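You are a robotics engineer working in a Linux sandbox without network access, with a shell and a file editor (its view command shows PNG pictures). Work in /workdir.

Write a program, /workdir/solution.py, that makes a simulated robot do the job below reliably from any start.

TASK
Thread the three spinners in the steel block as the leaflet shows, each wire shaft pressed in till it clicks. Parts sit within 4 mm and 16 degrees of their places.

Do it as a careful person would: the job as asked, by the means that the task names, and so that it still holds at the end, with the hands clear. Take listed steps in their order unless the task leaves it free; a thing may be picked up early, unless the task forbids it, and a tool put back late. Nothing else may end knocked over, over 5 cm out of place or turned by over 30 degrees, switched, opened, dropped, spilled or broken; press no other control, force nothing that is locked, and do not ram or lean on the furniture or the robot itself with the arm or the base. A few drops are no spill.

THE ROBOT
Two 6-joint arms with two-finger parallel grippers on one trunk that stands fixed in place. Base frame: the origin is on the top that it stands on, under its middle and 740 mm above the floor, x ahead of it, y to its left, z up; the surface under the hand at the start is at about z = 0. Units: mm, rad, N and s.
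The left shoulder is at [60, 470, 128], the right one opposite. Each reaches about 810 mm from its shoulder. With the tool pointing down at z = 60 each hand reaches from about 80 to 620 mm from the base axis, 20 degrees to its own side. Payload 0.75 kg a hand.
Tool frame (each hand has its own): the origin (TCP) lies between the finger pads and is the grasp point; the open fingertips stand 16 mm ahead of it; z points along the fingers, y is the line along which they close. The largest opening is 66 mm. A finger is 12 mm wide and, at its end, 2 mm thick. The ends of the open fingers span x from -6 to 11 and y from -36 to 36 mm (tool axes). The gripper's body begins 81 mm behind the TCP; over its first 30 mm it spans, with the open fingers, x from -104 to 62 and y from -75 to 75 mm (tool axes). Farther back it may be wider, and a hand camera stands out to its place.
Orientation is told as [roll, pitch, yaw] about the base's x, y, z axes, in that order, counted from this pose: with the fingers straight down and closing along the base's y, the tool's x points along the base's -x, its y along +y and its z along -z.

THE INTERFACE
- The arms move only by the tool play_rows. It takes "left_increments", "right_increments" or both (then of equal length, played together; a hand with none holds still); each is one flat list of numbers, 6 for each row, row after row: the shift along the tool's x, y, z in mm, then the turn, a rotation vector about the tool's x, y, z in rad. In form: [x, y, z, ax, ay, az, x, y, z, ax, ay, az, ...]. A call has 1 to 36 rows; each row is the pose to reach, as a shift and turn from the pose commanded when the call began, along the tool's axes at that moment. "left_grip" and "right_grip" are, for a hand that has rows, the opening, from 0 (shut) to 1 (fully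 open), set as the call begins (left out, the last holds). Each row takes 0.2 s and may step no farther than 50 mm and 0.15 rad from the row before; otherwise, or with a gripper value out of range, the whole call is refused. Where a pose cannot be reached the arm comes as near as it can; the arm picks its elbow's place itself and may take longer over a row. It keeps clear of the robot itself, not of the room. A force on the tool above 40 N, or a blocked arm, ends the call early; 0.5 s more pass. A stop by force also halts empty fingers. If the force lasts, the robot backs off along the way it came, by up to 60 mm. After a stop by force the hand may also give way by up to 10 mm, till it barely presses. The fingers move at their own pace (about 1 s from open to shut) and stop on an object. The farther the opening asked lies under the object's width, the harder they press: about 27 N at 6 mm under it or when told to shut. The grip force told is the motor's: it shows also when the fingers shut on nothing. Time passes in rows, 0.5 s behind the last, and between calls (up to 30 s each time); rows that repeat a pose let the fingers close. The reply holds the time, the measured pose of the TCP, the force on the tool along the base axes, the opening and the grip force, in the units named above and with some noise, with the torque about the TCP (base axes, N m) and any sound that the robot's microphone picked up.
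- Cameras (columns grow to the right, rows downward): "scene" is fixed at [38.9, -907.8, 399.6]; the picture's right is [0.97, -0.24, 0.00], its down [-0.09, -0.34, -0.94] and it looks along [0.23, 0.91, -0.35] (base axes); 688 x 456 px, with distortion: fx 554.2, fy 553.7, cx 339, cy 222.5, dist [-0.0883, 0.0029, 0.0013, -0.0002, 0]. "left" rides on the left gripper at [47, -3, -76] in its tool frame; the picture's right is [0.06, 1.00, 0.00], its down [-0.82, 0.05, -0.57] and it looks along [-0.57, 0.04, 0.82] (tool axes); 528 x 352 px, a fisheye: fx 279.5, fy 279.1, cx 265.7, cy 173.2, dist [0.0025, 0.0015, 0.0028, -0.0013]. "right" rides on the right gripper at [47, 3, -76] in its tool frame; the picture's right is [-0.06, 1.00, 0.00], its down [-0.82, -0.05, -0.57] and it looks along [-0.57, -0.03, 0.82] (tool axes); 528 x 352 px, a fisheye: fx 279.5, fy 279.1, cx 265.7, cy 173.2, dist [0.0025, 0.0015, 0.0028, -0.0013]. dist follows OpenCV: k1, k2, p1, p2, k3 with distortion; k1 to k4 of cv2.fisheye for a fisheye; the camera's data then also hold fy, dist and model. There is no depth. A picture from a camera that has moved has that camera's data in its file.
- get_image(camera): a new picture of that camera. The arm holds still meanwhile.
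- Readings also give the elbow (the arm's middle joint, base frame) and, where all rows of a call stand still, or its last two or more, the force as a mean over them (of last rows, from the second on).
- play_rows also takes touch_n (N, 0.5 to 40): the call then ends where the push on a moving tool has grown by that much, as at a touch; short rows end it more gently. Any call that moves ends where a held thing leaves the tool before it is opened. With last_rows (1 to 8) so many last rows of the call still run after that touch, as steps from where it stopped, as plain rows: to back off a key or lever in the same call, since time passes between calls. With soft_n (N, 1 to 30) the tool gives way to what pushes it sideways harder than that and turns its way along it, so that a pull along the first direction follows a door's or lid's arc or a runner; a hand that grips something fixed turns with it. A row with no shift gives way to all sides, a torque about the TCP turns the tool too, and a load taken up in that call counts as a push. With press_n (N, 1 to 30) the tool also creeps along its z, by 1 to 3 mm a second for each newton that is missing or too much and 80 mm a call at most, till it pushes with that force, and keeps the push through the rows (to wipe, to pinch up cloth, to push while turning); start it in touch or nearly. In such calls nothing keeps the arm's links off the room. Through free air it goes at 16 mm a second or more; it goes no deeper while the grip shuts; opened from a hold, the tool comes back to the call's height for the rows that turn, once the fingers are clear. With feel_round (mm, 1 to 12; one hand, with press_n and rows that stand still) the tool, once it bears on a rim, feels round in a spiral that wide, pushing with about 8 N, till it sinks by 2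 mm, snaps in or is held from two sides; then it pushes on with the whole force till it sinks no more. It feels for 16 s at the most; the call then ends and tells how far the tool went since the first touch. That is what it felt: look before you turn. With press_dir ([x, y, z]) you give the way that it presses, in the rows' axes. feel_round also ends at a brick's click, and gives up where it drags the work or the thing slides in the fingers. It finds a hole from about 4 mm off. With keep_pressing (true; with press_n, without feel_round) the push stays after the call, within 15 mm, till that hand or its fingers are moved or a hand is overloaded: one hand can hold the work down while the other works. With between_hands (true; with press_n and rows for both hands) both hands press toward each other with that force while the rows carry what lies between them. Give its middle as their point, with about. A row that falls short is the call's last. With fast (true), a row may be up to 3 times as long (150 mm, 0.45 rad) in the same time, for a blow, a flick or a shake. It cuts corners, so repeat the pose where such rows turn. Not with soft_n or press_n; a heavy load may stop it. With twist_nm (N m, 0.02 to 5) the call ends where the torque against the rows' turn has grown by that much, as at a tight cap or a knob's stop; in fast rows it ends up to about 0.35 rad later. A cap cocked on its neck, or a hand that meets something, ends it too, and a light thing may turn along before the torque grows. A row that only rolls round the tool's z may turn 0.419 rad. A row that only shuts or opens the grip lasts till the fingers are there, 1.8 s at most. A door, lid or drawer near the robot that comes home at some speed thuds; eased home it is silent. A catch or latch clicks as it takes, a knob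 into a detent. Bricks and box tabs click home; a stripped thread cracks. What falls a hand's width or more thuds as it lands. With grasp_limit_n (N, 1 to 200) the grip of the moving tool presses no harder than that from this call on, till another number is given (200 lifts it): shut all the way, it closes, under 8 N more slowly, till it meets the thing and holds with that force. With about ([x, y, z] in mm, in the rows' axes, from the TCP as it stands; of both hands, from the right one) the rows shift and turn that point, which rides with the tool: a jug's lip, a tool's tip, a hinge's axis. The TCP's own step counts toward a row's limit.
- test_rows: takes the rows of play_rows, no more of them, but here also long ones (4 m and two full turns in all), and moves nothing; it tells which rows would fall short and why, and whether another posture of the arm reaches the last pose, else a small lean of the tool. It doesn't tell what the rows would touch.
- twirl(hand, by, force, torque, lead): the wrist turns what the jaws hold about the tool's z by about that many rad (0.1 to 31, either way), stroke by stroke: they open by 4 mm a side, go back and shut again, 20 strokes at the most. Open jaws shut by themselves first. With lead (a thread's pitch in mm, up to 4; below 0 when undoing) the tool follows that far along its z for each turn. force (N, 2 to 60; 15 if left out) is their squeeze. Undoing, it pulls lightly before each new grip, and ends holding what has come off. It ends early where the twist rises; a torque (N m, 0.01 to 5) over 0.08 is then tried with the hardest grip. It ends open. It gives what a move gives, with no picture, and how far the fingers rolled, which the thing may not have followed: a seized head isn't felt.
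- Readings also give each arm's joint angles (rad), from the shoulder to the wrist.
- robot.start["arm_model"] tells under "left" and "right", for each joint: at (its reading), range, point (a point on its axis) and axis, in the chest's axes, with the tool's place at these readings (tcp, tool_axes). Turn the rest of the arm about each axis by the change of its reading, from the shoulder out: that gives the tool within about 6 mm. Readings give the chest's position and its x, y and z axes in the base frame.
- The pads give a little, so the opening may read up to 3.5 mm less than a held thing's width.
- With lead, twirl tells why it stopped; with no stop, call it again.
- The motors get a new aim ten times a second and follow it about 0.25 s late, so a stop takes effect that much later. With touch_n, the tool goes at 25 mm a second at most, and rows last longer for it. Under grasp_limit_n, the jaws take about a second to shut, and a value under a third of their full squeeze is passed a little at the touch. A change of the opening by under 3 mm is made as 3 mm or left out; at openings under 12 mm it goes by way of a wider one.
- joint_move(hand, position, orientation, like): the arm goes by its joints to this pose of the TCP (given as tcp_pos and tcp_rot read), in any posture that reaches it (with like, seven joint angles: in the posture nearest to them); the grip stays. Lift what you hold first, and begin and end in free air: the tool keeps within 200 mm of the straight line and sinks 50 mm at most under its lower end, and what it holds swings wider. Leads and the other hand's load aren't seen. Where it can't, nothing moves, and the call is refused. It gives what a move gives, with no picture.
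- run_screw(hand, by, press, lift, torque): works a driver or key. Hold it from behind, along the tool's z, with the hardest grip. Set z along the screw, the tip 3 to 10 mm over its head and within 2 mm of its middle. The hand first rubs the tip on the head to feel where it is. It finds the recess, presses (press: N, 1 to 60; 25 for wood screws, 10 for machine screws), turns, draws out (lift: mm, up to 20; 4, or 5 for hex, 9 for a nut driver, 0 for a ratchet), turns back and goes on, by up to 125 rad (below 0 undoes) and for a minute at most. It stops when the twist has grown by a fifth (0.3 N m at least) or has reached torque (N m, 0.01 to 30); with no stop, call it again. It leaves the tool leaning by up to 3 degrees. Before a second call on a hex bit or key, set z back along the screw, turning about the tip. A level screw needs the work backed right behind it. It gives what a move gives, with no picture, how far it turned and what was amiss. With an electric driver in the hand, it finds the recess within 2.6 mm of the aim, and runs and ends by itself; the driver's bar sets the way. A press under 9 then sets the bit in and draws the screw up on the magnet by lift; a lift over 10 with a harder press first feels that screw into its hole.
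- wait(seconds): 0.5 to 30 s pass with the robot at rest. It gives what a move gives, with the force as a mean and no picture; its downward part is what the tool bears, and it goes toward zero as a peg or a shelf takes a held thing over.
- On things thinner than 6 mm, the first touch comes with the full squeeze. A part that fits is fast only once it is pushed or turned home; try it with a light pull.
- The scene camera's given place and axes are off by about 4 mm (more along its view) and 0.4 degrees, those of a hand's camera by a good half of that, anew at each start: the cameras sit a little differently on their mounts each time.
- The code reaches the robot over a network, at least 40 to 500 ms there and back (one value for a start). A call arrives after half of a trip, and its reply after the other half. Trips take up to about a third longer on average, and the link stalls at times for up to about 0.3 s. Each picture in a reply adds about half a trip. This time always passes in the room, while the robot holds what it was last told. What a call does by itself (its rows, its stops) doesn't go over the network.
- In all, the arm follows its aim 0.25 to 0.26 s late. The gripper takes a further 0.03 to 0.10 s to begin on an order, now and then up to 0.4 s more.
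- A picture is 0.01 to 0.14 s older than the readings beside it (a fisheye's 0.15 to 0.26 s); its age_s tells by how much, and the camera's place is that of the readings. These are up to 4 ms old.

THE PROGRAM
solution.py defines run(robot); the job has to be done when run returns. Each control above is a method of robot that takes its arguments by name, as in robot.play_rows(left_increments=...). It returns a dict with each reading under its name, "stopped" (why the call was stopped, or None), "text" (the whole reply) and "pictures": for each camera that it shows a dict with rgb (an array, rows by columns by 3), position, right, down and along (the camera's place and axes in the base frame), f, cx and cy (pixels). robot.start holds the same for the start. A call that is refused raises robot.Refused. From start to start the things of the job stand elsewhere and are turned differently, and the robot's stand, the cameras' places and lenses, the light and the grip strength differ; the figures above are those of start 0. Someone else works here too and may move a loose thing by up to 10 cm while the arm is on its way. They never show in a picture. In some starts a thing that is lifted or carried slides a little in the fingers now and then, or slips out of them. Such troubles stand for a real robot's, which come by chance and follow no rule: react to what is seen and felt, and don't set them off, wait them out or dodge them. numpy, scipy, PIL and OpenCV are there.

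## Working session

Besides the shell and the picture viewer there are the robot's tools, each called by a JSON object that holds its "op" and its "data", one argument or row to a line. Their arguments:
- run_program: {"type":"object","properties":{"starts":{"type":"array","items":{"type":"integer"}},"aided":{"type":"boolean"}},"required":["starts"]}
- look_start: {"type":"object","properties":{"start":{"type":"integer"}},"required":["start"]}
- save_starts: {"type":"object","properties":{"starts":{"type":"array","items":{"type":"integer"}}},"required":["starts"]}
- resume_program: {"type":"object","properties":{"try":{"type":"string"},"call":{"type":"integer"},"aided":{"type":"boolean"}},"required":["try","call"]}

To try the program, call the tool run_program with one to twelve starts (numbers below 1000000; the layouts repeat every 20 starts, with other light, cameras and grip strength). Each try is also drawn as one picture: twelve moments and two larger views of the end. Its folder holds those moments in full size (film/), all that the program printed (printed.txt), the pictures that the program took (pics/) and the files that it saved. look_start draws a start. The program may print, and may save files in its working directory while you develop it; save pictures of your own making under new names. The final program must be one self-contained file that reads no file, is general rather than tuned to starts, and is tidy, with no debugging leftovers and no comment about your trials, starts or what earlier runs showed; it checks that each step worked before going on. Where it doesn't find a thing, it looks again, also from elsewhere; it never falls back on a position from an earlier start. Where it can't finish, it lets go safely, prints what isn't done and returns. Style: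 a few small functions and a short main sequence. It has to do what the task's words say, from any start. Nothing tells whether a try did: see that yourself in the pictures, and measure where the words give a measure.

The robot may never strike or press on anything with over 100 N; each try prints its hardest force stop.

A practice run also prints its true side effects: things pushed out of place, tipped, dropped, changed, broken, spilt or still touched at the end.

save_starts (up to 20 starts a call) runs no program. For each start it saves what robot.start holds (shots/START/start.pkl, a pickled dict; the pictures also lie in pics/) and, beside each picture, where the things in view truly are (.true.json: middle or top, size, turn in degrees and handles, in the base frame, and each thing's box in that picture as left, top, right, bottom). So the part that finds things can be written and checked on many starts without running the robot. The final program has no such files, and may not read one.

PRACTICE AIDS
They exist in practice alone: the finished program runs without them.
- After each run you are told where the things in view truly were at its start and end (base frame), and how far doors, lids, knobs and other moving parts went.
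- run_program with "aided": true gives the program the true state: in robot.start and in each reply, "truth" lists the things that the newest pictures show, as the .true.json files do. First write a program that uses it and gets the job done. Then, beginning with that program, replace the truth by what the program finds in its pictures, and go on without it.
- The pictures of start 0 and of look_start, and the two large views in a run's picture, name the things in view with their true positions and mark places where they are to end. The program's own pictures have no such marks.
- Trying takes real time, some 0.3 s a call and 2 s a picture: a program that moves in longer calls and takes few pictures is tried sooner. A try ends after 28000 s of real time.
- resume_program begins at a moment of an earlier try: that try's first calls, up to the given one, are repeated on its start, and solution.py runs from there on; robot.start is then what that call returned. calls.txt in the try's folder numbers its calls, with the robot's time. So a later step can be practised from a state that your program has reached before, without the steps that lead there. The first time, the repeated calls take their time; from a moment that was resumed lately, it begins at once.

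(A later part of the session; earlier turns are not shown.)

```bash
cd /workdir; cat src/55_shapes.py src/58_recipe.py
```

```text
# ---------------------------------------------------------------- what the things look like

# Mean and spread of log brightness, log red/green and log green/blue, with the table as the grey of 125.
MATERIALS = {
    'grey': ((-0.10, 0.00, 0.00), (0.35, 0.03, 0.035)),
    'wood': ((0.02, 0.17, 0.31), (0.28, 0.035, 0.07)),
    'white': ((0.40, 0.02, 0.03), (0.18, 0.03, 0.045)),
    'black': ((-0.90, 0.07, 0.09), (0.32, 0.07, 0.11)),
    'brass': ((-0.32, 0.25, 0.77), (0.38, 0.06, 0.17)),
    'purple': ((-0.45, 0.30, -0.57), (0.40, 0.08, 0.17)),
    'green': ((-0.64, -0.28, 0.90), (0.42, 0.11, 0.25)),
    'orange': ((-0.66, 0.66, 0.68), (0.42, 0.11, 0.22)),
    'red': ((-0.50, 0.93, 0.14), (0.32, 0.19, 0.10)),
    'yellow': ((-0.06, 0.14, 1.05), (0.25, 0.035, 0.22)),
}


def colour_features(rgb):
    red, green, blue = np.moveaxis(np.log((rgb + 8.0) / 133), -1, 0)
    return np.stack([(red + green + blue) / 3, red - green, green - blue], -1)


def belief_tables():
    """For each material, how sure a colour (in steps of 4) is to be of it."""
    grid = colour_features(np.mgrid[2:256:4, 2:256:4, 2:256:4].reshape(3, -1).T)
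    odds = {name: (1 + (((grid - mean) / spread) ** 2).sum(1) / 8) ** -5.5 / np.prod(spread)
            for name, (mean, spread) in MATERIALS.items()}
    total = sum(odds.values())
    tables = {name: (o / total).astype(np.float32) for name, o in odds.items()}
    tables['steel'] = tables['grey'] + tables['white'] + 0.5 * tables['black']
    tables['silver'], tables['pearl'] = 0.3 * tables['grey'] + tables['white'], tables['white']
    return tables


BELIEF = belief_tables()
# In the shade these are as grey as the room, and only a faint edge round a smooth inside tells them.
PALE = ('silver', 'pearl')


def belief(rgb, material, shade=1.0):
    """How sure each colour is to be of a material that may be so many times darker than in the open."""
    steps = [np.clip(rgb * gain, 0, 255).astype(np.int32) >> 2 for gain in {1.0, shade ** 0.5, shade}]
    return np.max([BELIEF[material][(s[..., 0] << 12) + (s[..., 1] << 6) + s[..., 2]] for s in steps], 0)


class Piece:
    """A convex piece of a thing, and at how many spots its outline is looked for.

    A piece that faces one way is a mark on the surface; one of two points is a thin line.
    """

    def __init__(self, points, material, spots, weight=1.0, faces=None):
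        self.points, self.material, self.spots = np.asarray(points, float), material, spots
        self.weight, self.faces = weight, faces
        self.hull = ConvexHull(self.points) if faces is None and len(points) > 2 else None

    def skin(self):
        """Small balls all over its surface."""
        if len(self.points) == 2:
            return rod(*self.points, 1.0, 3.0)
        corners = self.points[self.hull.simplices]
        points = np.linspace(corners, np.roll(corners, 1, 1), 12).reshape(-1, 3)
        points = points[np.unique(points // 4.5, axis=0, return_index=True)[1]]
        return np.c_[points, np.full(len(points), 0.5)]


def lathe(*profile):
    """Points of a body that is round about z, from (radius, height) pairs."""
    angle = np.arange(24) * np.pi / 12
    return np.vstack([np.c_[r * np.cos(angle + k / 8), r * np.sin(angle + k / 8), np.full(24, z)]
                      for k, (r, z) in enumerate(profile)])


def holes(height):
    return [Piece(lathe((2.0, z)), 'hole', 10, 0.5, faces) for z, faces in ((height - 0.5, UP), (0.5, -UP))]


def spoon():
    """Points of the blade's egg-shaped lens; it hangs toward +x."""
    ring, angle = np.repeat([1.0, 0.75, -0.75], 40), np.tile(np.arange(40) * np.pi / 20, 3)
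    along, across = abs(ring) * np.cos(angle), abs(ring) * np.sin(angle)
    flat = np.c_[1.8 * np.sign(ring) * np.sqrt(1 - ring ** 2), 16.05 * across * (1 + 0.21 * along), -22.9 * (1 + along)]
    return flat @ about(1, -0.39).T + [8.87, 0, 8.3]


class Shape:
    """A kind of thing: its pieces in its own frame, whose z runs up the hole from the lower mouth."""

    def __init__(self, kind, colour, pieces):
        self.kind, self.colour, self.pieces = kind, colour, pieces
        self.points = np.vstack([piece.points for piece in pieces])
        self.middle = (pieces[0].points.min(0) + pieces[0].points.max(0)) / 2
        self.sure_score = 0.36 if pieces[0].material in PALE else 0.17 if kind == 'wire' else 0.25
        self.balls = np.vstack([np.zeros((0, 4))] + [piece.skin() for piece in pieces if piece.faces is None])

    def __str__(self):
        return f'{self.colour} {self.kind}'


def bead(colour):
    height, material = np.linspace(-6, 6, 11), 'pearl' if colour == 'white' else colour
    return Shape('bead', colour, [Piece(lathe(*zip(np.sqrt(6.6 ** 2 - height ** 2), height + 6)), material, 32)] + holes(12))


def skirt(colour):
    return Shape('skirt', colour, [Piece(lathe((15.4, 2.3), (15.1, 11), (12.2, 23), (7.9, 34)), colour, 48, 0.2),
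                                   Piece(lathe((7.35, 34), (7.35, 46.5), (6.4, 48)), colour, 32)] + holes(48)[:1])


def blade(colour):
    return Shape('blade', colour, [Piece(spoon(), 'brass' if colour == 'gold' else 'silver', 60),
                                   Piece(lathe((3.9, 0), (3.9, 11.8)), 'brass', 28)] + holes(11.8))


WEIGHT = Shape('weight', 'brass', [Piece(lathe((5.6, 0), (6.55, 2), (6.8, 6), (6.75, 12.5), (5.9, 19.4), (3.7, 25.3)), 'brass', 44)] + holes(25.3))
WIRE_TIP, EYE_END = 141.0, -17.0
WIRE = Shape('wire', 'steel', [Piece(lathe((3.6, 0), (3.6, 39.5)), 'steel', 40, 0.5), Piece(lathe((6, -3), (6, 0)), 'brass', 24),
                               Piece(lathe((3.9, 39.5), (1.3, 43.5)), 'brass', 16),
                               Piece([(0, 0, 46), (0, 0, WIRE_TIP)], 'steel', 30)])


# ---------------------------------------------------------------- fitting a shape's outline to pictures

FAN = np.stack([f(np.arange(48) * np.pi / 24) for f in (np.cos, np.sin)], 1)


def outline(shape, eyes):
    """Spots on a shape's outline as seen from these eyes (in its frame), their outward normals and their weights."""
    ahead = unit(unit(shape.points - eyes[:, None]).mean(1))
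    aside = unit(np.cross(ahead, [0.31, 0.52, 0.8]))
    fan = FAN @ np.stack([aside, np.cross(ahead, aside)], 1)
    each = np.arange(len(eyes))[:, None]

    def flat(points):
        rays = points - eyes[:, None]
        return rays / np.maximum(rays @ ahead[..., None], 1.0)

    spots, normals, limits = [], [], []
    for piece in shape.pieces:
        reach = flat(piece.points) @ flip(fan)
        corners = piece.points[reach.argmax(1)]
        sides = np.roll(corners, -1, 1) - corners
        length = np.linalg.norm(flat(corners + sides) - flat(corners), axis=-1) + 1e-12
        ends = length.cumsum(1)
        at = (np.arange(piece.spots) + 0.5) / piece.spots * ends[:, -1:]
        k = (at[..., None] > ends[:, None]).sum(-1)
        spots.append(corners[each, k] + sides[each, k] * (1 - (ends[each, k] - at) / length[each, k])[..., None])
        normals.append(unit(np.cross(sides[each, k], spots[-1] - eyes[:, None])))
        limits.append(reach.max(1)[:, None] + 0.002)
    weights = []
    for piece, on_piece in zip(shape.pieces, spots):
        reach = flat(on_piece) @ flip(fan)
        weight = np.full(on_piece.shape[:2], piece.weight)
        if piece.faces is not None:
            weight *= unit(eyes[:, None] - on_piece) @ piece.faces > 0.3
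        for other, limit in zip(shape.pieces, limits):
            if other is not piece and other.hull:
                if piece.faces is None or not np.isclose(other.points[:, 2], piece.points[0, 2], atol=0.6).any():
                    weight *= ~(reach < limit).all(-1)
        weights.append(weight)
    return np.concatenate(spots, 1), np.concatenate(normals, 1), np.concatenate(weights, 1)


def edge_signs(piece, colours, shade):
    """How much each step (of 0.6 pixels) along the normals looks like this piece's outline, from 0 to 1."""
    bright = colours[..., 4:-4, :].mean(-1) + 30
    if len(piece.points) == 2:
        colours = ndimage.uniform_filter1d(colours, 3, axis=1)
        left, right = (colours[..., 4:-4, :] - colours[..., s, :] for s in (slice(None, -8), slice(8, None)))
        ridge = np.sqrt(np.maximum((left * right).sum(-1), 0)) / bright
        return ridge ** 2 / (ridge ** 2 + 0.15 ** 2)
    change = colours[..., 5:-3, :] - colours[..., 3:-5, :]
    if piece.material == 'hole':
        edge = np.maximum(change.mean(-1), 0) / bright
        return edge ** 2 / (edge ** 2 + 0.15 ** 2)
    edge, pale = np.linalg.norm(change, axis=-1) / bright, piece.material in PALE
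    own = belief(colours, 'steel' if pale else piece.material, shade)
    inside, outside = (own[..., :-8] + own[..., 2:-6]) / 2, 0 if pale else (own[..., 8:] + own[..., 6:-2]) / 2
    return edge ** 2 / (edge ** 2 + (0.08 if pale else 0.15) ** 2) * (0.12 + 0.88 * inside) * (1 - 0.7 * outside)


def read_outline(shape, p, R, views, blur, grown, pivot):
    """For each spot of the outline: pose lever, how far out the edge seems (pixels), its trust, its weight, its match."""
    eyes = (np.array([v.p for v in views]) - p) @ R
    spots, normals, weights = outline(shape, eyes)
    pixel = np.linalg.norm(spots - eyes[:, None], axis=-1, keepdims=True) / 280
    reach = int(blur * 2.4 / 0.6) + 1
    steps = 0.6 * np.arange(-reach - 4, reach + 5)
    colours, seen = [], []
    for view, at, out in zip(views, p + spots @ R.T, normals * pixel @ R.T):
        start = view.pixels(at)
        where = (start[:, None] + (steps + grown)[:, None] * (view.pixels(at + out) - start)[:, None]).astype(np.float32)
        colours.append(cv2.remap(view.balanced(), where[..., 0], where[..., 1], cv2.INTER_LINEAR))
        seen.append(cv2.remap(view.uncovered(), where[..., 0], where[..., 1], cv2.INTER_NEAREST))
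    colours, seen, steps = np.array(colours, np.float32), np.array(seen, bool), steps[4:-4]
    parts = np.split(colours, np.cumsum([piece.spots for piece in shape.pieces])[:-1], 1)
    signs = np.concatenate([edge_signs(*pair, views[0].shade) for pair in zip(shape.pieces, parts)], 1) * seen[..., 4:-4]
    weights = weights * seen[..., reach + 2:reach + 7].all(-1)
    odds = signs ** 2 * np.exp(-0.5 * (steps / blur) ** 2) + 1e-9
    total = odds.sum(-1)
    mean = odds @ steps / total
    sharp = np.clip(1 - (odds @ steps ** 2 / total - mean ** 2) / blur ** 2, 0.4, 1)
    levers = np.concatenate([normals, np.cross(spots - pivot, normals)], -1) / pixel
    match = signs[..., reach - 1:reach + 2].max(-1)
    return levers, mean / sharp, sharp * total / (total + 0.03 * blur), weights, match


class Sighting:
    """A shape's pose, with how well it matches the pictures and how well they pin it down."""

    def __init__(self, shape, p, R):
        self.shape, self.p, self.R = shape, np.array(p, float), np.array(R, float)
        self.match, self.score, self.spread = 0.0, 0.0, np.full(6, np.inf)

    def at(self, local):
        return self.p + np.asarray(local, float) @ self.R.T

    def depth_of(self, points):
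        """How far inside the thing each point lies; below zero outside."""
        local = np.c_[(points - self.p) @ self.R, np.ones(len(points))]
        return np.max([-(local @ piece.hull.equations.T).max(1) for piece in self.shape.pieces if piece.hull], 0)

    def in_frame(self, p, R):
        """The same pose, told in the frame (p, R)."""
        return Sighting(self.shape, (self.p - p) @ R, R.T @ self.R)

    def from_frame(self, p, R):
        return Sighting(self.shape, p + R @ self.p, R @ self.R)

    @property
    def balls(self):
        return np.c_[self.at(self.shape.balls[:, :3]), self.shape.balls[:, 3]]

    @property
    def middle(self):
        return self.at(self.shape.middle)

    @property
    def axis(self):
        return self.R[:, 2]

    @property
    def heading(self):
        return np.arctan2(self.R[1, 0], self.R[0, 0])


def fit(guess, views, shift=8.0, swivel=0.4, blurs=(4, 3, 2, 1.5, 1, 1, 1), axes=np.eye(3), pivot=None):
    """The pose near a guess at which the outline meets the edges in the pictures.

    shift and swivel tell how far off the guess may be, along and about the given axes through the pivot.
    """
    shape, pivot = guess.shape, guess.shape.middle if pivot is None else pivot
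    place, R, grown, own = guess.at(pivot), guess.R, 0.0, guess.R.T @ axes
    prior = block_diag(*(own / np.square(leeway) @ own.T for leeway in (shift, swivel)), 0.3 ** -2)
    for blur in blurs:
        levers, offsets, trust, weights, match = read_outline(shape, place - R @ pivot, R, views, blur, grown, pivot)
        levers = np.concatenate([levers, np.ones_like(levers[..., :1])], -1).reshape(-1, 7)
        weighted = levers.T * (trust * weights).ravel() / blur ** 2
        normal = weighted @ levers + prior
        moved = np.r_[(place - guess.at(pivot)) @ guess.R, rotvec(guess.R.T @ R), grown]
        step = np.linalg.solve(normal, weighted @ offsets.ravel() - prior @ moved)
        place, R, grown = place + R @ step[:3], R @ turn(step[3:6]), grown + step[6]
    found = Sighting(shape, place - R @ pivot, R)
    found.match = (match * weights).sum() / (weights.sum() + 2)
    found.spread = np.sqrt(np.diag(np.linalg.inv(normal)))[:6]
    return found


def share_of(material, points, views, shade=1.0):
    """The share of these points (a set for each picture) that show this material."""
    beliefs = []
    for view, own in zip(views, points):
        where = view.pixels(own)[None].astype(np.float32)
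        clear = cv2.remap(view.uncovered(), where, None, cv2.INTER_NEAREST) > 0
        beliefs.extend(belief(cv2.remap(view.balanced(), where, None, cv2.INTER_LINEAR)[clear], material, shade))
    return (np.sum(beliefs) + 0.3) / (len(beliefs) + 1)


def smoothness(seen, rims, views):
    """The share of the spokes of a sighting's main piece along which the brightness changes only gently."""
    middle, gentle = seen.shape.pieces[0].points.mean(0), []
    for view, rim in zip(views, rims):
        where = view.pixels(seen.at(middle + np.linspace(0.1, 0.8, 15)[:, None, None] * (rim - middle))).astype(np.float32)
        steps = abs(np.diff(np.log(cv2.remap(view.balanced(), where, None, cv2.INTER_LINEAR).mean(-1) + 30), axis=0))
        clear = cv2.remap(view.uncovered(), where, None, cv2.INTER_NEAREST).all(0)
        gentle.extend(np.exp(-(steps.max(0) / 0.09) ** 2)[clear])
    return (np.sum(gentle) + 0.5) / (len(gentle) + 1)


def contrast(seen, views):
    """How well a sighting's pieces are filled with their colours, and what lies round the main piece is not."""
    spots, normals, _ = outline(seen.shape, (np.array([v.p for v in views]) - seen.p) @ seen.R)
    main, filled = seen.shape.pieces[0], []
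    for piece, rim in zip(seen.shape.pieces, np.split(spots, np.cumsum([p.spots for p in seen.shape.pieces]), 1)):
        if piece.hull:
            middle = piece.points.mean(0)
            inner = seen.at(middle + np.hstack([0.3 * (rim - middle), 0.7 * (rim - middle)]))
            filled.append(share_of('steel' if piece.material in PALE else piece.material, inner, views, views[0].shade))
    fill = np.prod(filled) ** (1 / len(filled))
    if main.material in PALE:
        return fill * smoothness(seen, spots[:, :main.spots], views)
    round_it = main.material != 'steel' and share_of(main.material, seen.at(spots + 3 * normals)[:, :main.spots], views)
    return fill * (1 - round_it)


def best_fit(guesses, views, **options):
    """Of the fits that start from these guesses, the one whose outline and colours agree best with the pictures."""
    fits = [fit(guess, views, **options) for guess in guesses]
    for seen in fits:
        seen.score = seen.match * contrast(seen, views)
    return max(fits, key=lambda s: s.score)


def line_profile(view, points, offsets):
    """The sideways direction, and how clearly a thin line shows at these offsets (mm) beside an upright row of points."""
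    aside = unit(np.cross(points[0] - view.p, UP))
    flank = max(1.1, np.linalg.norm(points[0] - view.p) / 100)
    where = [view.pixels(points[:, None] + (offsets + d)[:, None] * aside).astype(np.float32) for d in (0, -flank, flank)]
    line, left, right = (cv2.blur(cv2.remap(view.balanced(), w, None, cv2.INTER_LINEAR).astype(np.float32), (1, 7)) for w in where)
    seen = np.min([cv2.erode(cv2.remap(view.uncovered(), w, None, cv2.INTER_NEAREST), np.ones((7, 1))) for w in where], 0)
    ridge = np.sqrt(np.maximum(((line - left) * (line - right)).sum(-1), 0)) / (line.mean(-1) + 30)
    return aside, (seen * ridge / (ridge + 0.06)).sum(0) / (seen.sum(0) + 8)


def find_line(views, low, high, leeway):
    """How far an upright wire stands from where it is expected, and in how many pictures it shows there."""
    offsets, shifts = np.arange(-8, 8.01, 0.1), grid(np.arange(-5, 5.1, 0.2), np.arange(-5, 5.1, 0.2), 0)
    profiles = [line_profile(view, np.linspace(low, high, 60), offsets) for view in views]
    score = sum(np.interp(shifts @ aside, offsets, profile) for aside, profile in profiles)
    best = shifts[np.argmax(score - 0.03 * (shifts ** 2).sum(1) / leeway ** 2)]
    normal, pull, count = np.eye(3) / leeway ** 2, np.zeros(3), 0
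    for aside, profile in profiles:
        near = abs(offsets - best @ aside) < 0.9
        peak = np.maximum(profile - 0.5 * (profile[near].max() + np.median(profile)), 0) * near
        if profile[near].max() > np.median(profile) + 0.1:
            normal, pull = normal + np.outer(aside, aside) / 0.2 ** 2, pull + aside * (peak @ offsets / peak.sum()) / 0.2 ** 2
            count += 1
    return np.linalg.solve(normal, pull), count


# The tilts (degrees, about the thing's y) at which each kind comes to rest, and the headings tried for each.
RESTS = {'bead': [(0, 1)], 'weight': [(0, 1), (90, 8)], 'skirt': [(0, 1), (100, 8)], 'blade': [(-48, 10), (116, 10)],
         'wire': [(90, 24)]}


def best_views(views, point, count=7, walls=()):
    """The nearest pictures that show this point, clear of the fingers and of some slabs."""
    def shows(view):
        way = unit(view.p - point)
        return ((abs(view.pixels(point) - view.lens.centre) < [250, 162]).all() and np.isinf(view.to_fingers(-way[None], 2.0))[0]
                and all(wall.gap(point + np.arange(8, 80, 4.0)[:, None] * way).min() > 0 for wall in walls))
    return sorted(filter(shows, views), key=lambda v: np.linalg.norm(v.p - point))[:count]


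def identify(shape, point, views):
    """The best pose of a shape whose middle is near this point, however it may lie."""
    pixel = np.mean([np.linalg.norm(v.p - point) for v in views]) / 280
    coarse = np.maximum(np.array([5.0, 4.0, 3.0, 2.0]) / pixel * np.ptp(shape.pieces[0].points, axis=0).max() / 45, 2)
    poses = [about(2, 2 * np.pi * k / count) @ about(1, np.radians(tilt))
             for tilt, count in RESTS[shape.kind] for k in range(count)]
    swivel = 0.01 if shape.kind == 'bead' else 0.4
    rough = [fit(Sighting(shape, point - R @ shape.middle, R), views, swivel=swivel, blurs=[*coarse, 1.5]) for R in poses]
    tipped = abs(np.arccos(np.clip([[s.axis[2], R[2, 2]] for s, R in zip(rough, poses)], -1, 1)) @ [1, -1])
    best = np.argsort([-s.match for s in rough] / (1 + (tipped / 0.7) ** 4))[:4]
    return best_fit([rough[k] for k in best], views, swivel=swivel, blurs=(2, 2, 1.5, 1, 1, 1))


def find_on_wire(shape, seat, heights, views):
    """The best pose of a shape on the upright line through this seat, with its foot near one of these heights."""
    options = dict(shift=(1, 1, 4), swivel=(0.05, 0.05, 0.01) if shape.kind != 'blade' else (0.025, 0.025, 0.2), pivot=6 * UP)
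    guesses = [Sighting(shape, np.r_[seat[:2], z], R) for z in heights
               for R in about(2, np.radians(np.arange(0, 360, 20 if shape.kind == 'blade' else 360)))]
    rough = sorted((fit(guess, views, blurs=(7, 5, 3, 2), **options) for guess in guesses), key=lambda s: -s.match)
    return best_fit(rough[:10], views, blurs=(2, 1.5, 1, 1), **options)


def grain(view, points):
    """The fine pattern of light and dark that a picture shows at a sheet of points; nil where it is covered."""
    where = view.pixels(points).astype(np.float32)
    clear = cv2.erode(cv2.remap(view.uncovered(), where, None, cv2.INTER_NEAREST), np.ones((3, 3))).astype(np.float32)
    bright = np.log(cv2.remap(view.balanced(), where, None, cv2.INTER_LINEAR).mean(-1) + 10).astype(np.float32)
    fine, coarse = (cv2.GaussianBlur(bright * clear, (0, 0), s) / (cv2.GaussianBlur(clear, (0, 0), s) + 1e-3) for s in (0.9, 3.5))
    return np.tanh((fine - coarse) / 0.03) * clear


def has_come_along(before, after, board, point):
    """Whether the part of a board round this point has moved with the hand from one picture to the other."""
    sheet = np.r_[point[:2], BOARD_TOP] + grid(np.arange(-75, 76, 1.5), np.arange(-75, 76, 1.5), 0).reshape(101, 101, 3)
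    first = grain(before, sheet) * (Slab(board.p, board.R, (114, 104, 50)).gap(sheet) < 0)
    seconds = [grain(after, sheet + share * (after.tool_p - before.tool_p)) * (first != 0) for share in (0, 0.6, 0.8, 1)]
    alike = [(first * second).sum() / np.sqrt((first ** 2 * (second != 0)).sum() * (second ** 2).sum() + 100) for second in seconds]
    note('  along', np.array(alike) * 100)  #D
    return max(alike[1:]) > alike[0] + 0.05


# ---------------------------------------------------------------- the leaflet's recipe

SKIRTS = {colour: skirt(colour) for colour in ('purple', 'green', 'orange')}
BEADS = {colour: bead(colour) for colour in ('white', 'yellow', 'black', 'purple', 'red')}
GOLD, SILVER = blade('gold'), blade('silver')
# The leaflet's steps in their order: what goes on the wire at each label.
STEPS = [{'purple': WIRE, 'green': WIRE, 'orange': WIRE},
         SKIRTS,
         {'purple': WEIGHT, 'green': WEIGHT, 'orange': WEIGHT},
         {'purple': BEADS['white'], 'green': BEADS['yellow'], 'orange': BEADS['black']},
         {'purple': BEADS['purple'], 'green': GOLD, 'orange': GOLD},
         {'purple': SILVER, 'green': BEADS['red'], 'orange': BEADS['white']},
         {'purple': BEADS['red']}]
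# The way the blades point, from the direction purple to orange.
BLADE_HEADING = np.radians(-21.0)
```

```bash
cd /workdir && cat src/60_survey.py src/62_finding.py src/64_bench.py
```

```text
# ---------------------------------------------------------------- the survey of the table

SURVEY_HEIGHT = 240.0
# x, y, heading and lean (degrees) of the right hand; the left hand's poses are their mirror images.
SURVEY_POSES = [(300, -60, 60, 15), (170, -10, 10, 5), (200, -70, -30, 35), (320, -40, -90, -15), (430, -70, -70, -20),
                (430, -150, -100, 5), (430, -250, -70, -30), (330, -280, 0, 0), (440, -170, 20, 60), (180, -160, 20, 15),
                (290, -430, 60, 25), (420, -330, 140, 15), (440, -380, 100, -15), (220, -410, 10, -5)]


def parked(hand):
    return hand.arm.inverse(np.array([260.0, -400.0 * hand.side, 280.0]), tool_axes(0.0))


def survey_postures(hand, poses):
    x, y, heading, lean = poses.T
    places = np.c_[x, y * hand.side, np.full(len(x), SURVEY_HEIGHT)]
    return hand.arm.inverse(places, tool_axes(np.radians(heading * hand.side), np.radians(lean)))


def survey(hands, variant=0):
    """Pictures of the whole table from well above the tallest things; each variant but 0 takes them from other places."""
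    views, slabs = [], [Slab((300, 0, 0), np.eye(3), (300, 600, 180))]
    scatter = np.random.default_rng(variant).uniform(-1, 1, (len(SURVEY_POSES), 4)) * (45, 45, 25, 10) * (variant > 0)
    for hand, other in (hands, hands[::-1]):
        Room(hand, other, slabs=slabs).travel(parked(hand))
    for hand, other in (hands, hands[::-1]):
        room = Room(hand, other, slabs=slabs)
        plain, varied = (survey_postures(hand, poses) for poses in (np.array(SURVEY_POSES), SURVEY_POSES + scatter))
        fine = hand.arm.allows(varied) & (room.room_at(varied, hand.opening) > 22)
        views += room.pictures_from(np.where(fine[:, None], varied, plain))
        room.travel(parked(hand))
    return views


# ---------------------------------------------------------------- finding things in the survey's pictures

CELL = 3.0
GROUND = np.mgrid[60:570:CELL, -560:580:CELL].transpose(1, 2, 0)


def from_above(views, height, materials):
    """For each material, a map of how much the pictures agree that it is there at this height."""
    points = np.dstack([GROUND, np.full(GROUND.shape[:2], height)])
    sums, total = np.zeros((len(materials),) + GROUND.shape[:2]), 0.3
    for view in views:
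        where = view.pixels(points).astype(np.float32)
        colours = cv2.remap(view.balanced(), where[..., 0], where[..., 1], cv2.INTER_LINEAR)
        weight = cv2.remap(view.uncovered(), where[..., 0], where[..., 1], cv2.INTER_NEAREST) * np.minimum(
            (view.p[2] - height) / np.linalg.norm(points - view.p, axis=-1) + 0.1, 1) ** 4
        sums += [weight * belief(colours, m) for m in materials]
        total = total + weight
    return dict(zip(materials, sums / total))


def pattern_pose(maps, pattern, headings):
    """Where a pattern of patches (material, x range, y range, weight) fits the maps best: position and axes."""
    grid, best = np.mgrid[-168:169:CELL, -168:169:CELL].transpose(1, 2, 0), []
    for R in about(2, np.radians(headings)):
        x, y = np.moveaxis(grid @ R[:2, :2], -1, 0)
        kernels = {material: 0 for material, *_ in pattern}
        for material, xs, ys, weight in pattern:
            patch = (x > xs[0]) & (x < xs[1]) & (y > ys[0]) & (y < ys[1])
            kernels[material] += patch * weight / patch.sum()
        score = sum(cv2.filter2D(maps[m], -1, k, borderType=cv2.BORDER_CONSTANT) for m, k in kernels.items())
        best.append((score.max(), np.r_[GROUND.reshape(-1, 2)[score.argmax()], 0], R))
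    return max(best, key=lambda b: b[0])[1:]


def marks(colour, x):
    """The hole and the coloured label of one station of the block."""
    return [Piece(lathe((4.8, BLOCK_TOP)) + [x, 0, 0], 'hole', 24, faces=UP),
            Piece(grid((x - 25, x + 25), (-27, -19), BLOCK_TOP + 0.4), colour, 40, faces=UP)]


STATIONS = {'purple': -95.0, 'green': 0.0, 'orange': 95.0}
BLOCK_TOP, BOARD_TOP, RACK_TOP = 22.0, 12.0, 30.0
BLOCK = Shape('block', 'steel', [Piece(grid((-130, 130), (-30, 30), (0, BLOCK_TOP)), 'steel', 60, 0.15)]
              + [piece for station in STATIONS.items() for piece in marks(*station)])
BOARD = Shape('board', 'wooden', [Piece(grid((-110, 110), (-100, 100), (0, BOARD_TOP)), 'wood', 120, 0.3),
                                  Piece(grid((-107, -95), (-45, 45), BOARD_TOP), 'white', 60, faces=UP)])
# x, y and top of the pegs on the left and on the right board, and the places in the rack.
PEGS = {-1: [(x, y, top) for x, top in ((5, 70), (-70, 32)) for y in (-62, 0, 62)],
        1: [(55, y, 78) for y in (-62, 0, 62)] + [(-18, y, 30) for y in (-46, 0, 46)] + [(-70, y, 30) for y in (-69, -23, 23, 69)]}
RACK = [(85.0, y, RACK_TOP + 3) for y in (-62, 0, 62)]


def find_board(views, wood, side):
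    own = {'wood': wood * (GROUND[..., 1] * side < 0)}
    pattern = [('wood', (-110, 110), (-100, 100), 2.4), ('wood', (-122, 122), (-112, 112), -2.0)]
    guess = Sighting(BOARD, *pattern_pose(own, pattern, np.arange(-44, 45, 4)))
    return fit(guess, best_views(views, guess.middle, 12), swivel=(1e-3, 1e-3, 0.05))


def find_block(views, before=None):
    pattern = [(colour, (x - 25 - rim, x + 25 + rim), (-27 - rim, -19 + rim), weight)
               for colour, x in STATIONS.items() for rim, weight in ((0, 1.0), (9, -1.0))]
    guess = Sighting(BLOCK, *pattern_pose(from_above(views, BLOCK_TOP, list(STATIONS)), pattern, np.arange(0, 360, 4)))
    fits = [fit(g, best_views(views, g.middle, 12), swivel=(1e-3, 1e-3, 0.05)) for g in (guess, before) if g]
    return max(fits, key=lambda s: s.match)


def find_leaflet(spots):
    """The slab that the leaflet on its stand fills, from the spots of the calibration that lie on it."""
    spots = spots[(spots[:, 0] > 400) & (spots[:, 2] > 20) & (abs(spots[:, 1]) < 400)]
    rows = np.c_[spots[:, 1:], np.ones(len(spots))]
    plane = least_squares(lambda c: rows @ c - spots[:, 0], [0, 0.57, 480], loss='cauchy').x
    back = unit([1, -plane[0], -plane[1]])
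    along = unit(np.cross(UP, back))
    on_it = spots[abs(rows @ plane - spots[:, 0]) < 3]
    y = np.percentile(on_it[:, 1], [0.5, 99.5]).mean()
    return Slab(np.array([plane[0] * y + plane[2], y, 0]) + 100 * back, np.c_[back, along, np.cross(back, along)], (102, 215, 330))


def blobs(maps, radius, count):
    """The middles of the strongest round patches of this radius, in maps of one material at several heights."""
    strength = np.array([cv2.GaussianBlur(m, (0, 0), radius / CELL / 1.6) - cv2.GaussianBlur(m, (0, 0), radius / CELL * 1.3)
                         for m in maps.values()])
    best, height = strength.max(0), np.array(list(maps))[strength.argmax(0)]
    peaks = (best == ndimage.maximum_filter(best, int(radius / CELL) * 2 + 1)) & (best > 0.02)
    return np.c_[GROUND[peaks], height[peaks]][np.argsort(-best[peaks])][:count]


def find_parts(bench, shapes, known):
    """The best sightings of these shapes (one for each entry) in the last survey, off the known things."""
    materials = sorted({shape.pieces[0].material for shape in shapes} | {'brass'})
    maps, found = {h: from_above(bench.views, h, materials) for h in (8.0, 19.0, 28.0, 40.0)}, []

    def vacant(points):
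        return all(thing.depth_of(np.atleast_2d(points)).max() < -1.5 for thing in known + found)

    def showing(point):
        return best_views(bench.views, point, walls=bench.walls())

    for shape in sorted(set(shapes), key=lambda s: (s.kind == 'bead', s is SILVER, s is WEIGHT, str(s))):
        main = shape.pieces[0]
        points = blobs({h: m[main.material] for h, m in maps.items()}, np.ptp(main.points[:, 1]) / 2, 60)
        points = [p for p in points if bench.likely(shape, p) and vacant(p) and len(showing(p)) > 1]
        tried = [identify(shape, p, showing(p)) for p in points[:shapes.count(shape) + 3 + len(bench.absent)]]
        for thing in bench.loose:
            if thing.shape is shape and len(showing(thing.middle)) > 1:
                tried.append(best_fit([thing], showing(thing.middle), shift=2.0, swivel=0.03, blurs=(2, 1.5, 1, 1)))
                tried[-1].score *= 1.3
        for seen in sorted(tried, key=lambda s: -s.score * bench.likely(shape, s.middle + 3 * UP)):
            cores = seen.at([piece.points.mean(0) for piece in shape.pieces if piece.hull])
            if seen.score > 0.05 and vacant(cores) and sum(f.shape is shape for f in found) < shapes.count(shape):
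                found.append(seen)
    return found


# ---------------------------------------------------------------- what is known of the table

def upright(thing, height):
    """The same thing, level and at this height."""
    return Sighting(thing.shape, np.r_[thing.p[:2], height], about(2, thing.heading))


class Bench:
    """The two hands, the fixtures, the loose parts, what is on each wire so far, and sightings that proved wrong."""

    def __init__(self, hands):
        self.hands, self.stacks, self.loose = hands, {colour: [] for colour in STATIONS}, []
        self.views, self.boards, self.block, self.leaflet = [], {}, None, None
        self.absent, self.surveys = [], 0

    def other(self, hand):
        return self.hands[hand is self.hands[0]]

    def take_stock(self, views):
        """Finds the fixtures and all the parts that aren't threaded yet in the pictures of a survey."""
        wood = from_above(views, BOARD_TOP, ['wood'])['wood']
        self.views, self.boards = views, {side: find_board(views, wood, side) for side in PEGS}
        before, self.block = self.block, find_block(views, self.block)
        for thing in self.threaded():
            moved = thing.in_frame(before.p, before.R).from_frame(np.r_[self.block.p[:2], before.p[2]], self.block.R)
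            thing.p, thing.R = moved.p, moved.R
        wanted = [shape for colour in STATIONS for shape in self.missing(colour)]
        racked = [fit(Sighting(WIRE, p, np.eye(3)), best_views(views, p + 50 * UP), 3.0, 0.03) for p in self.boards[-1].at(RACK)]
        wires = sorted(racked, key=lambda w: -w.match)[:wanted.count(WIRE)]
        self.loose = wires + find_parts(self, [s for s in wanted if s is not WIRE], wires + self.threaded())

    def likely(self, shape, point):
        """Nil inside the leaflet, the block and the boards' labels; low far from a shape's board and where it was not."""
        barred = [Slab(board.at((-101, 0, 0)), board.R, (9, 50, BOARD_TOP + 8)) for board in self.boards.values()]
        barred += [self.leaflet, self.walls()[1]]
        home = self.boards[1 if shape.kind in ('bead', 'blade') else -1]
        doubts = sum(thing.shape is shape and np.linalg.norm(thing.middle - point) < 18 for thing in self.absent)
        return all(slab.gap(point) > 0 for slab in barred) * 0.4 ** (doubts + (np.linalg.norm(point - home.p) > 280))

    def level(self):
        """Tilts and lifts the frame so that the things rest at the known heights of table, boards, pegs and rack."""
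        feet = [self.block.p] + [board.at((-101, 0, 0)) for board in self.boards.values()]
        for thing in self.loose:
            points = thing.at(thing.shape.points)
            foot = points[points[:, 2].argmin()]
            rests = np.array([RACK_TOP] if thing.shape is WIRE else [0, BOARD_TOP, 20.0])
            feet.append(foot - UP * rests[abs(foot[2] - self.block.p[2] - rests).argmin()])
        rows = np.c_[np.array(feet)[:, :2], np.ones(len(feet))]
        plane = least_squares(lambda c: rows @ c - np.array(feet)[:, 2], [0, 0, self.block.p[2]], loss='cauchy').x
        p, R = plane[2] * UP, turn([plane[1], -plane[0], 0])
        for arm in (hand.arm for hand in self.hands):
            arm.shoulder, arm.axes = (arm.shoulder - p) @ R, R.T @ arm.axes
        for view in self.views:
            view.locate()
        self.loose = [thing.in_frame(p, R) for thing in self.loose]
        self.block = upright(self.block.in_frame(p, R), 0)
        self.boards = {side: upright(board.in_frame(p, R), 0) for side, board in self.boards.items()}

    def threaded(self):
        return [thing for stack in self.stacks.values() for thing in stack]

    def missing(self, colour):
        return [step[colour] for step in STEPS if colour in step][len(self.stacks[colour]):]

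    def hole(self, colour):
        return self.block.at((STATIONS[colour], 0, BLOCK_TOP))

    def room(self, hand, but=None):
        """What this hand has to keep clear of, leaving out one thing."""
        balls = [thing.balls for thing in self.loose + self.threaded() if thing is not but]
        balls += [rod(board.at((x, y, BOARD_TOP)), board.at((x, y, top - 3.5)), 3.5)
                  for side, board in self.boards.items() for x, y, top in PEGS[side]]
        slabs = [Slab(board.p, board.R, (110, 100, BOARD_TOP)) for board in self.boards.values()]
        return Room(hand, self.other(hand), balls, slabs + self.walls() + [self.leaflet])

    def walls(self):
        """The rack and the block."""
        return [Slab(self.boards[-1].at((84, 0, 0)), self.boards[-1].R, (13, 86, RACK_TOP)),
                Slab(self.block.p, self.block.R, (130, 30, BLOCK_TOP))]

    def unhidden(self, views, point, but=None):
        """These pictures, with the other things that lie before a point counted as cover."""
        things = [thing for thing in self.loose + self.threaded() if thing is not but and thing.shape is not WIRE]
        return [view.without(thing for thing in things if np.linalg.norm(thing.middle - view.p) < np.linalg.norm(point - view.p) + 10)
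                for view in views]
```

```bash
cd /workdir && cat src/66_plan.py src/80_job.py
```

```text
# ---------------------------------------------------------------- choosing grasps and postures

class Site:
    """Where a kind of thing can be held: its width there, the ends of the line on which the pads touch, and a cost."""

    def __init__(self, width, low, high, cost=0.0, force=200.0):
        self.width, self.touch, self.cost, self.force = width, np.linspace(low, high, 6), cost, force
        self.middle = self.touch.mean(0)


SITES = {'wire': [Site(7.5, 4 * UP, 4 * UP)],
         'skirt': [Site(15.0, 37 * UP, 46 * UP), Site(29.6, 8 * UP, 14 * UP, 6.0, 8.0)],
         'weight': [Site(14.0, 5 * UP, 12 * UP)],
         'bead': [Site(13.0, 6 * UP, 6 * UP)],
         'blade': [Site(8.0, 2 * UP, 11 * UP), Site(32.1, (18.7, 0, -15.7), (19.8, 0, -18.5), 4.0, 12.0)]}
# The height on each kind's axis that has to meet the hole or the wire's tip.
MOUTH = {'wire': EYE_END, 'skirt': 34.0, 'weight': 0.0, 'bead': 0.0, 'blade': 0.0}
# How far above a threaded thing's foot the next one comes to rest.
HEIGHT = {'wire': 4.0, 'skirt': 48.0, 'weight': 26.0, 'bead': 12.0, 'blade': 12.0}
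# How far above its seat a thing may well be let go: a wire has to be pressed, and a blade cants on the wire and sticks.
FREE_FALL = {'wire': 0.5, 'blade': 2.0}


class Held(Sighting):
    """A thing in a hand, told in the tool's frame; its anchor is where it was when last known to have moved."""

    def __init__(self, thing, site, anchor=None):
        super().__init__(thing.shape, thing.p, thing.R)
        self.site, self.anchor = site, anchor or self

    def tool_pose(self, foot, axes):
        """The TCP and the tool's axes that put the thing in this pose."""
        R = axes @ self.R.T
        return foot - R @ self.p, R

    def load(self):
        """A few points spread over the thing."""
        points = self.balls[:, :3] if self.shape is not WIRE else np.vstack([self.balls[:, :3], self.at(EYE_END * UP)])
        return points[np.unique(points // 9, axis=0, return_index=True)[1]]


def seat_of(bench, colour, below=None):
    """Where the foot of the next thing at this station is to end, or of the one with so many things below it."""
    stack, hole = bench.stacks[colour][:below], bench.hole(colour)
    return np.r_[(stack[0].p if stack else hole)[:2], hole[2] + 3 + sum(HEIGHT[thing.shape.kind] for thing in stack)]


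def entry_of(bench, colour):
    """The point that the mouth of the next thing at this station has to pass."""
    stack, hole = bench.stacks[colour], bench.hole(colour)
    return np.r_[stack[0].p[:2], hole[2] + 3 + WIRE_TIP] if stack else hole


def room_cost(room, q, opening, least=-2.5):
    """The cost of how little room each posture leaves; infinite where there is too little."""
    fine, cost = room.hand.arm.allows(q, 0.06), np.full(len(q), np.inf)
    if fine.any():
        front, rest = room.gaps(q[fine], opening)
        cost[fine] = np.where((front > least) & (rest > 4), short_of(front, 3.0, 1.6) + short_of(rest, 14, 6), np.inf)
    return cost


def descents(bench, room, colour, held, headings):
    """For each heading of a held thing over its station: a cost, and how far above its seat the hand has to let go."""
    kind, arm = held.shape.kind, room.hand.arm
    seat, entry = seat_of(bench, colour), entry_of(bench, colour)
    fall = entry[2] - seat[2] - MOUTH[kind]
    above = np.r_[fall + max(MOUTH[kind], 0) + 20, np.maximum(fall - 7, 0) * np.array([1, 0.7, 0.45, 0.25, 0.12]), 3, 1]
    q = arm.inverse(*held.tool_pose((seat + above[:, None] * UP)[:, None], about(2, headings)))
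    costs = np.full(q.shape[:2], np.inf)
    for k in range(len(above)):
        going = np.isfinite(costs[k - 1]) & (abs(q[k] - q[k - 1]).max(1) < 1.2) if k else np.ones(len(headings), bool)
        costs[k, going] = room_cost(room, q[k, going], held.site.width + 3, -0.5) + arm.strain(q[k, going]) * (1 if k < 2 else 0.3)
    total = np.maximum.accumulate(np.nan_to_num(costs, nan=np.inf, posinf=np.inf))[1:] + above[1:, None] / FREE_FALL.get(kind, 12.0)
    return total.min(0), above[1:][total.argmin(0)]


def heading_error(bench, heading):
    return wrap(heading - bench.block.heading - BLADE_HEADING)


def best_descent(bench, room, colour, held, step=6):
    """The cost, the thing's heading and the height of letting go for the best way to bring it down at its station."""
    headings = np.radians(np.arange(0, 360, step)) - heading_error(bench, 0.0)
    costs, above = descents(bench, room, colour, held, headings)
    if held.shape.kind == 'blade':
        off = abs(heading_error(bench, headings))
        costs = costs + 0.8 * (off > 0.01) + 0.3 * off
    return costs.min(), headings[costs.argmin()], above[costs.argmin()]


def holds(shape, site):
    """Ways to hold a shape at a site: the TCP and the tool's axes in its frame, a cost, and groups of like ways.

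    A wire is held with a corner of the fingertips just above its flange, to press on it there.
    """
    sides = np.arange(0, 360, 10) if shape.kind != 'blade' else (0, 180) if site.cost else np.r_[-40:41:10, 140:221:10]
    if shape is WIRE:
        lean, side, z = grid(np.radians((-50, -45, 45, 50, 55)), np.radians(sides), 16).T
        x = np.where(lean > 0, 8.0, -3.5)
    else:
        lean, side, x, z = grid(np.radians(np.arange(-170, 181, 10)), np.radians(sides), (-5.5, -3, 0, 2.5, 5, 7.5, 10), (8, 10.5, 12.5, 14.5)).T
    R, pad, middle = tool_axes(side, lean), np.c_[x, 0 * x, z], site.middle
    on_pad = pad[:, None] + (site.touch - middle) @ R
    firm = np.clip(np.minimum(7.25 - abs(on_pad[..., 0] - 2.25), 16 - on_pad[..., 2]) / 5, 0, 1).mean(1)
    cost = site.cost + (shape.kind == 'blade') * 8 * np.sin(side) ** 2
    if shape is not WIRE:
        cost += np.where(firm > 0.15, 5 * (1 - firm) ** 2, np.inf)
    return middle - apply(R, pad), R, cost, lean + 10 * (shape.kind == 'blade') * (np.cos(side) < 0)


def threading_cost(bench, hand, colour):
    """Rates a way of holding a thing by how well it can be seen and brought down at this station."""
    room = bench.room(hand)

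    def cost(held):
        lean = np.arctan2(-held.axis[0], -held.axis[2])
        if abs(lean) > 1.95 or (held.shape.kind == 'blade' and held.site.cost):
            return np.inf
        sight = 0.5 * (lean - 0.5) ** 2 + short_of(1.2, lean, 0.3) if lean > 0 else 0.4 + 1.2 * min(-2 * lean, 1) + 0.3 * lean ** 2
        return sight + best_descent(bench, room, colour, held, 15)[0]
    return cost


class Grasp:
    def __init__(self, hand, thing, site, p, R, opening, cost):
        self.hand, self.thing, self.site, self.p, self.R, self.opening, self.cost = hand, thing, site, p, R, opening, cost


def plan_grasp(bench, hand, thing, onward, near=None, limit=np.inf):
    """The best grasp of a thing that costs less than the limit, or None.

    onward rates each way of holding it for what is to follow; near are tool axes to keep to.
    """
    arm, room, others, best = hand.arm, bench.room(hand), bench.room(hand, but=thing), None
    room.sunk = others.sunk = np.clip(-room.to_slabs(thing.at(thing.shape.points)).min(), 0, 3)
    if thing.shape.kind != 'blade' and thing.axis[2] < 0.99:
        level = unit(np.cross(UP, thing.axis))
        thing.R = np.c_[np.cross(level, thing.axis), level, thing.axis]
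    for site in SITES[thing.shape.kind]:
        local_p, local_R, cost, group = holds(thing.shape, site)
        p, R = thing.at(local_p), thing.R @ local_R
        q = arm.inverse(p, R)
        cost = cost + arm.strain(q) + 6 * R[:, 2, 1] ** 2 + 0.4 * R[:, 2, 0] ** 2
        if near is not None:
            cost += np.minimum(4 * np.linalg.norm(rotvec(R @ near.T), axis=1), 1.0)
        cost[~(arm.allows(q, 0.08) & (R[:, 2, 2] < -0.3) & (cost < limit))] = np.inf
        for lift in (25, 50, 75):
            cost[~arm.allows(arm.inverse(p + lift * UP, R), 0.03)] = np.inf
        for value in np.unique(group[np.isfinite(cost)]):
            k = np.flatnonzero(group == value)[cost[group == value].argmin()]
            cost[group == value] += onward(Held(thing.in_frame(p[k], R[k]), site))
        order = np.argsort(cost)
        for first in range(0, len(order), 150):
            some = order[first:first + 150]
            some = some[cost[some] < limit]
            if not len(some):
                break
            own = ((thing.balls[:, :3] - p[some, None]) @ R[some]).astype(np.float32)
            gap = np.min([solid.gap(own, site.width + 2).min(1) for solid in GRIPPER], 0)
            cost[some] += short_of(gap, 0.2, 0.4)
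            some = some[cost[some] < limit]
            shut = room_cost(others, q[some], site.width)
            for slack, extra in ((13.0, 0.0), (8.0, 0.8)):
                total = cost[some] + extra + approach_cost(room, p[some], R[some], site.width + slack, shut.copy())
                if total.min(initial=np.inf) < limit:
                    k, limit = some[total.argmin()], total.min()
                    best = Grasp(hand, thing, site, p[k], R[k], site.width + slack, limit)
    return best


def approach_cost(room, p, R, opening, worst):
    """The cost of the tightest place on the way along the fingers to each pose, or the worst cost so far."""
    for back in (0, 8, 16, 26):
        going = np.isfinite(worst)
        q = room.hand.arm.inverse(p[going] - back * R[going, :, 2], R[going])
        worst[going] = np.maximum(worst[going], room_cost(room, q, opening))
    return worst


def likeness(eyes, others):
    """A cost for each pair of eyes that look at the origin from about the same side."""
    a, b = unit(eyes), unit(np.reshape(others, (-1, 3)))
    round_it = abs(np.outer(a[:, 0], b[:, 1]) - np.outer(a[:, 1], b[:, 0]))
    return short_of(cdist(a, b), 0.55, 0.15) + short_of(round_it, 0.25, 0.1)


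def viewing_costs(room, points, p, R, taken):
    """Joint angles for these tool poses, and how poorly, unsafely and as in the pictures taken each shows some points."""
    hand, (eye, axes), middle = room.hand, room.hand.mount(), points.mean(0)
    q, load = hand.arm.inverse(p, R), hand.held and hand.held.load()
    local = (points - p[:, None]) @ R - eye
    rays, away = unit(local), np.linalg.norm(local, axis=-1)
    seen = (abs(hand.lens.pixels(local @ axes) - hand.lens.centre) < [235, 155]).all(-1)
    seen &= np.min([finger.hit(eye, rays, hand.opening, 2.0) for finger in FINGERS], 0) > away
    if load is not None:
        seen &= (((load - eye) ** 2).sum(1) - (rays @ (load - eye).T) ** 2).min(-1) > (LOAD_RADIUS + 3) ** 2
    hidden, gap = 1 - seen.mean(1), room.room_at(q, hand.opening, load)
    cost = 4 * hidden + 10 * hidden ** 2 + away.mean(1) / 50 + short_of(gap, 14, 4.5) + hand.arm.strain(q)
    cost += 0.3 * likeness(p + R @ eye - middle, [view.p - middle for view in taken]).max(1, initial=0)
    if not (gap > 5).any():
        raise Stopped('no place to look from')
    return q, np.where(gap > 5, cost, np.inf)


def viewpoints_beside(room, points, p, R, taken, count=2):
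    """Postures near a pose and with much its axes, from which some points are seen from different sides."""
    aside = unit(R[:, 1] * [1, 1, 0])
    offsets = grid(np.arange(-60, 61, 20), np.arange(-48, 49, 12), (-30, -15, 0, 15, 35, 60, 100), (0, 0.35, 0.7))
    places, axes = p + offsets[:, :3] @ np.array([np.cross(aside, UP), aside, UP]), R @ about(1, offsets[:, 3])
    q, cost = viewing_costs(room, points, places, axes, taken)
    cost = cost + np.linalg.norm(offsets[:, :3], axis=1) / 70 + 3 * offsets[:, 3]
    eyes = places + axes @ room.hand.mount()[0] - points.mean(0)
    alike = likeness(eyes, eyes)
    chosen = list(np.unravel_index((cost[:, None] + cost + alike).argmin(), alike.shape))
    while len(chosen) < count:
        chosen.append(np.argmin(cost + 0.5 * alike[chosen].sum(0)))
    return sorted(q[chosen], key=lambda q: np.linalg.norm(q - room.hand.joints))


def side_view(room, thing, taken):
    """A tool pose near the present posture for a picture of a thing from a new side."""
    heading, lean, y, z = grid(np.radians(np.arange(0, 360, 15)), np.radians((20, 35, 50)), (-10, 10), (38, 60)).T
    R = tool_axes(heading, lean)
    p = thing.middle - apply(R, np.c_[0 * y + 15, y, z])
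    q, cost = viewing_costs(room, few(thing.balls), p, R, taken)
    best = np.argmin(cost + np.linalg.norm(np.nan_to_num(q) - room.hand.joints, axis=1) + (lean - 0.8) ** 2)
    return p[best], R[best]


def few(balls):
    return balls[::len(balls) // 25 + 1, :3]


# ---------------------------------------------------------------- the job

ATTEMPTS = 5


def get_ready(bench):
    """Surveys the table, calibrates both arms on its pictures and finds the things."""
    for hand in bench.hands:
        hand.sync()
    views = survey(bench.hands)
    spots, misfit = calibrate(bench.hands, views)
    for hand in bench.hands:
        hand.grey = table_grey([view for view in views if view.hand is hand])
    bench.leaflet = find_leaflet(spots)
    bench.take_stock(views)
    bench.level()
    note('ready: misfit %.2f' % misfit, len(spots), len(bench.loose))  #D


def get_clear(bench, hand):
    """Lifts a hand from wherever it has stopped, lays down what it still holds and parks it."""
    if hand.held is None or hand.opening < 0.3 * hand.held.site.width:
        hand.held = None
        hand.grip(max(hand.opening + 4, 16), 4)
    (p, R), top = hand.pose, SURVEY_HEIGHT + (20 if hand.held else 0)
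    for _ in range(2):
        path = hand.arm.inverse(grid(p[0], p[1], np.arange(hand.pose[0][2], top, 10)), R)
        path = path[hand.arm.allows(path, -0.02).cumprod() > 0]
        if len(path) > 1:
            hand.follow(path, learn=False)
    hand.sync()
    if hand.held:
        lay_down(bench, hand)
    park(bench, hand)


def start_afresh(bench):
    """Frees both hands and finds everything anew."""
    for hand in sorted(bench.hands, key=lambda h: h.pose[0][2]):
        get_clear(bench, hand)
    bench.surveys += 1
    bench.take_stock(survey(bench.hands, bench.surveys))


def with_retries(bench, action):
    """Does an action; after a mishap the table is surveyed again and the action is told so."""
    for attempt in range(ATTEMPTS):
        try:
            if attempt:
                start_afresh(bench)
            return action(attempt > 0)
        except Stopped as why:
            print('Trouble:', why)
            note('!!!!!', why, [f.name for f in traceback.extract_tb(why.__traceback__)[1:]])  #D
    raise Stopped(f'given up after {ATTEMPTS} attempts')


def nearer_hand(bench, colour):
    return min(bench.hands, key=lambda hand: np.linalg.norm(bench.hole(colour) - hand.arm.shoulder))


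def is_seated(bench, hand, colour, shape, lenient):
    """Looks whether a thing has come to its seat and books it there; one that is short of it counts as loose."""
    seat = seat_of(bench, colour)
    seen = on_station(bench, hand, colour, shape, seat, lenient=lenient)
    seated = seen and seen.p[2] < seat[2] + (3.3 if shape.kind == 'blade' else 4.5)
    seated = seated and (shape is not WIRE or any(h.clicked for h in bench.hands))
    if seen:
        bench.loose = [thing for thing in bench.loose if np.linalg.norm((thing.p - seat)[:2]) > 12]
        (bench.stacks[colour] if seated else bench.loose).append(upright(seen, seen.p[2]) if shape is WIRE else seen)
    park(bench, hand)
    return seated


def add_part(bench, colour, shape):
    """Threads one thing, or presses one wire in."""
    def attempt(again):
        nonlocal brought
        if len(bench.stacks[colour]) > count:
            return
        if brought and is_seated(bench, nearer_hand(bench, colour), colour, shape, lenient=False):
            return bench.take_stock(bench.views)
        hand, brought = fetch(bench, colour, shape), True
        put_on(bench, hand, colour)
        if not is_seated(bench, hand, colour, shape, lenient=True):
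            raise Stopped(f'the {shape} has not come to its seat')

    count, brought = len(bench.stacks[colour]), False
    for hand in bench.hands:
        hand.clicked = False
    with_retries(bench, attempt)


def align_blades(bench, colour, look_first=False):
    """Turns the blade on this wire, if there is one, till it points as the leaflet shows."""
    def attempt(again):
        if again or look_first:
            sight_blade(bench, nearer_hand(bench, colour), colour, thing)
        for _ in range(6):
            if abs(heading_error(bench, thing.heading)) < HEADING_TOLERANCE * (2 if look_first else 1):
                return
            turn_blade(bench, colour, thing)
        raise Stopped(f'the {thing.shape} does not turn')

    for thing in bench.stacks[colour]:
        if thing.shape.kind == 'blade':
            with_retries(bench, attempt)


def thread_spinners(bench):
    for step in STEPS:
        for colour in sorted(step, key=lambda c: -np.linalg.norm(bench.hole(c) - bench.hands[0].arm.shoulder)):
            add_part(bench, colour, step[colour])
            if step[colour].kind == 'blade':
                align_blades(bench, colour)
    for colour in STATIONS:
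        align_blades(bench, colour, look_first=True)


def give_up(bench, why):
    """Tells what is missing and gets the hands empty and out of the way."""
    print(f'Not finished: {why}.')
    for colour in STATIONS:
        print(f'Missing at the {colour} label:', ', '.join(map(str, bench.missing(colour))) or 'no part')
    for hand in bench.hands:
        try:
            if bench.block:
                get_clear(bench, hand)
        except Stopped as trouble:
            print(f'The {hand.name} hand stays where it is: {trouble}.')


def run(robot):
    bench = Bench((Hand(robot, 'left'), Hand(robot, 'right')))
    try:
        get_ready(bench)
        thread_spinners(bench)
        print('The three spinners are threaded.')
    except Stopped as why:
        give_up(bench, why)
```

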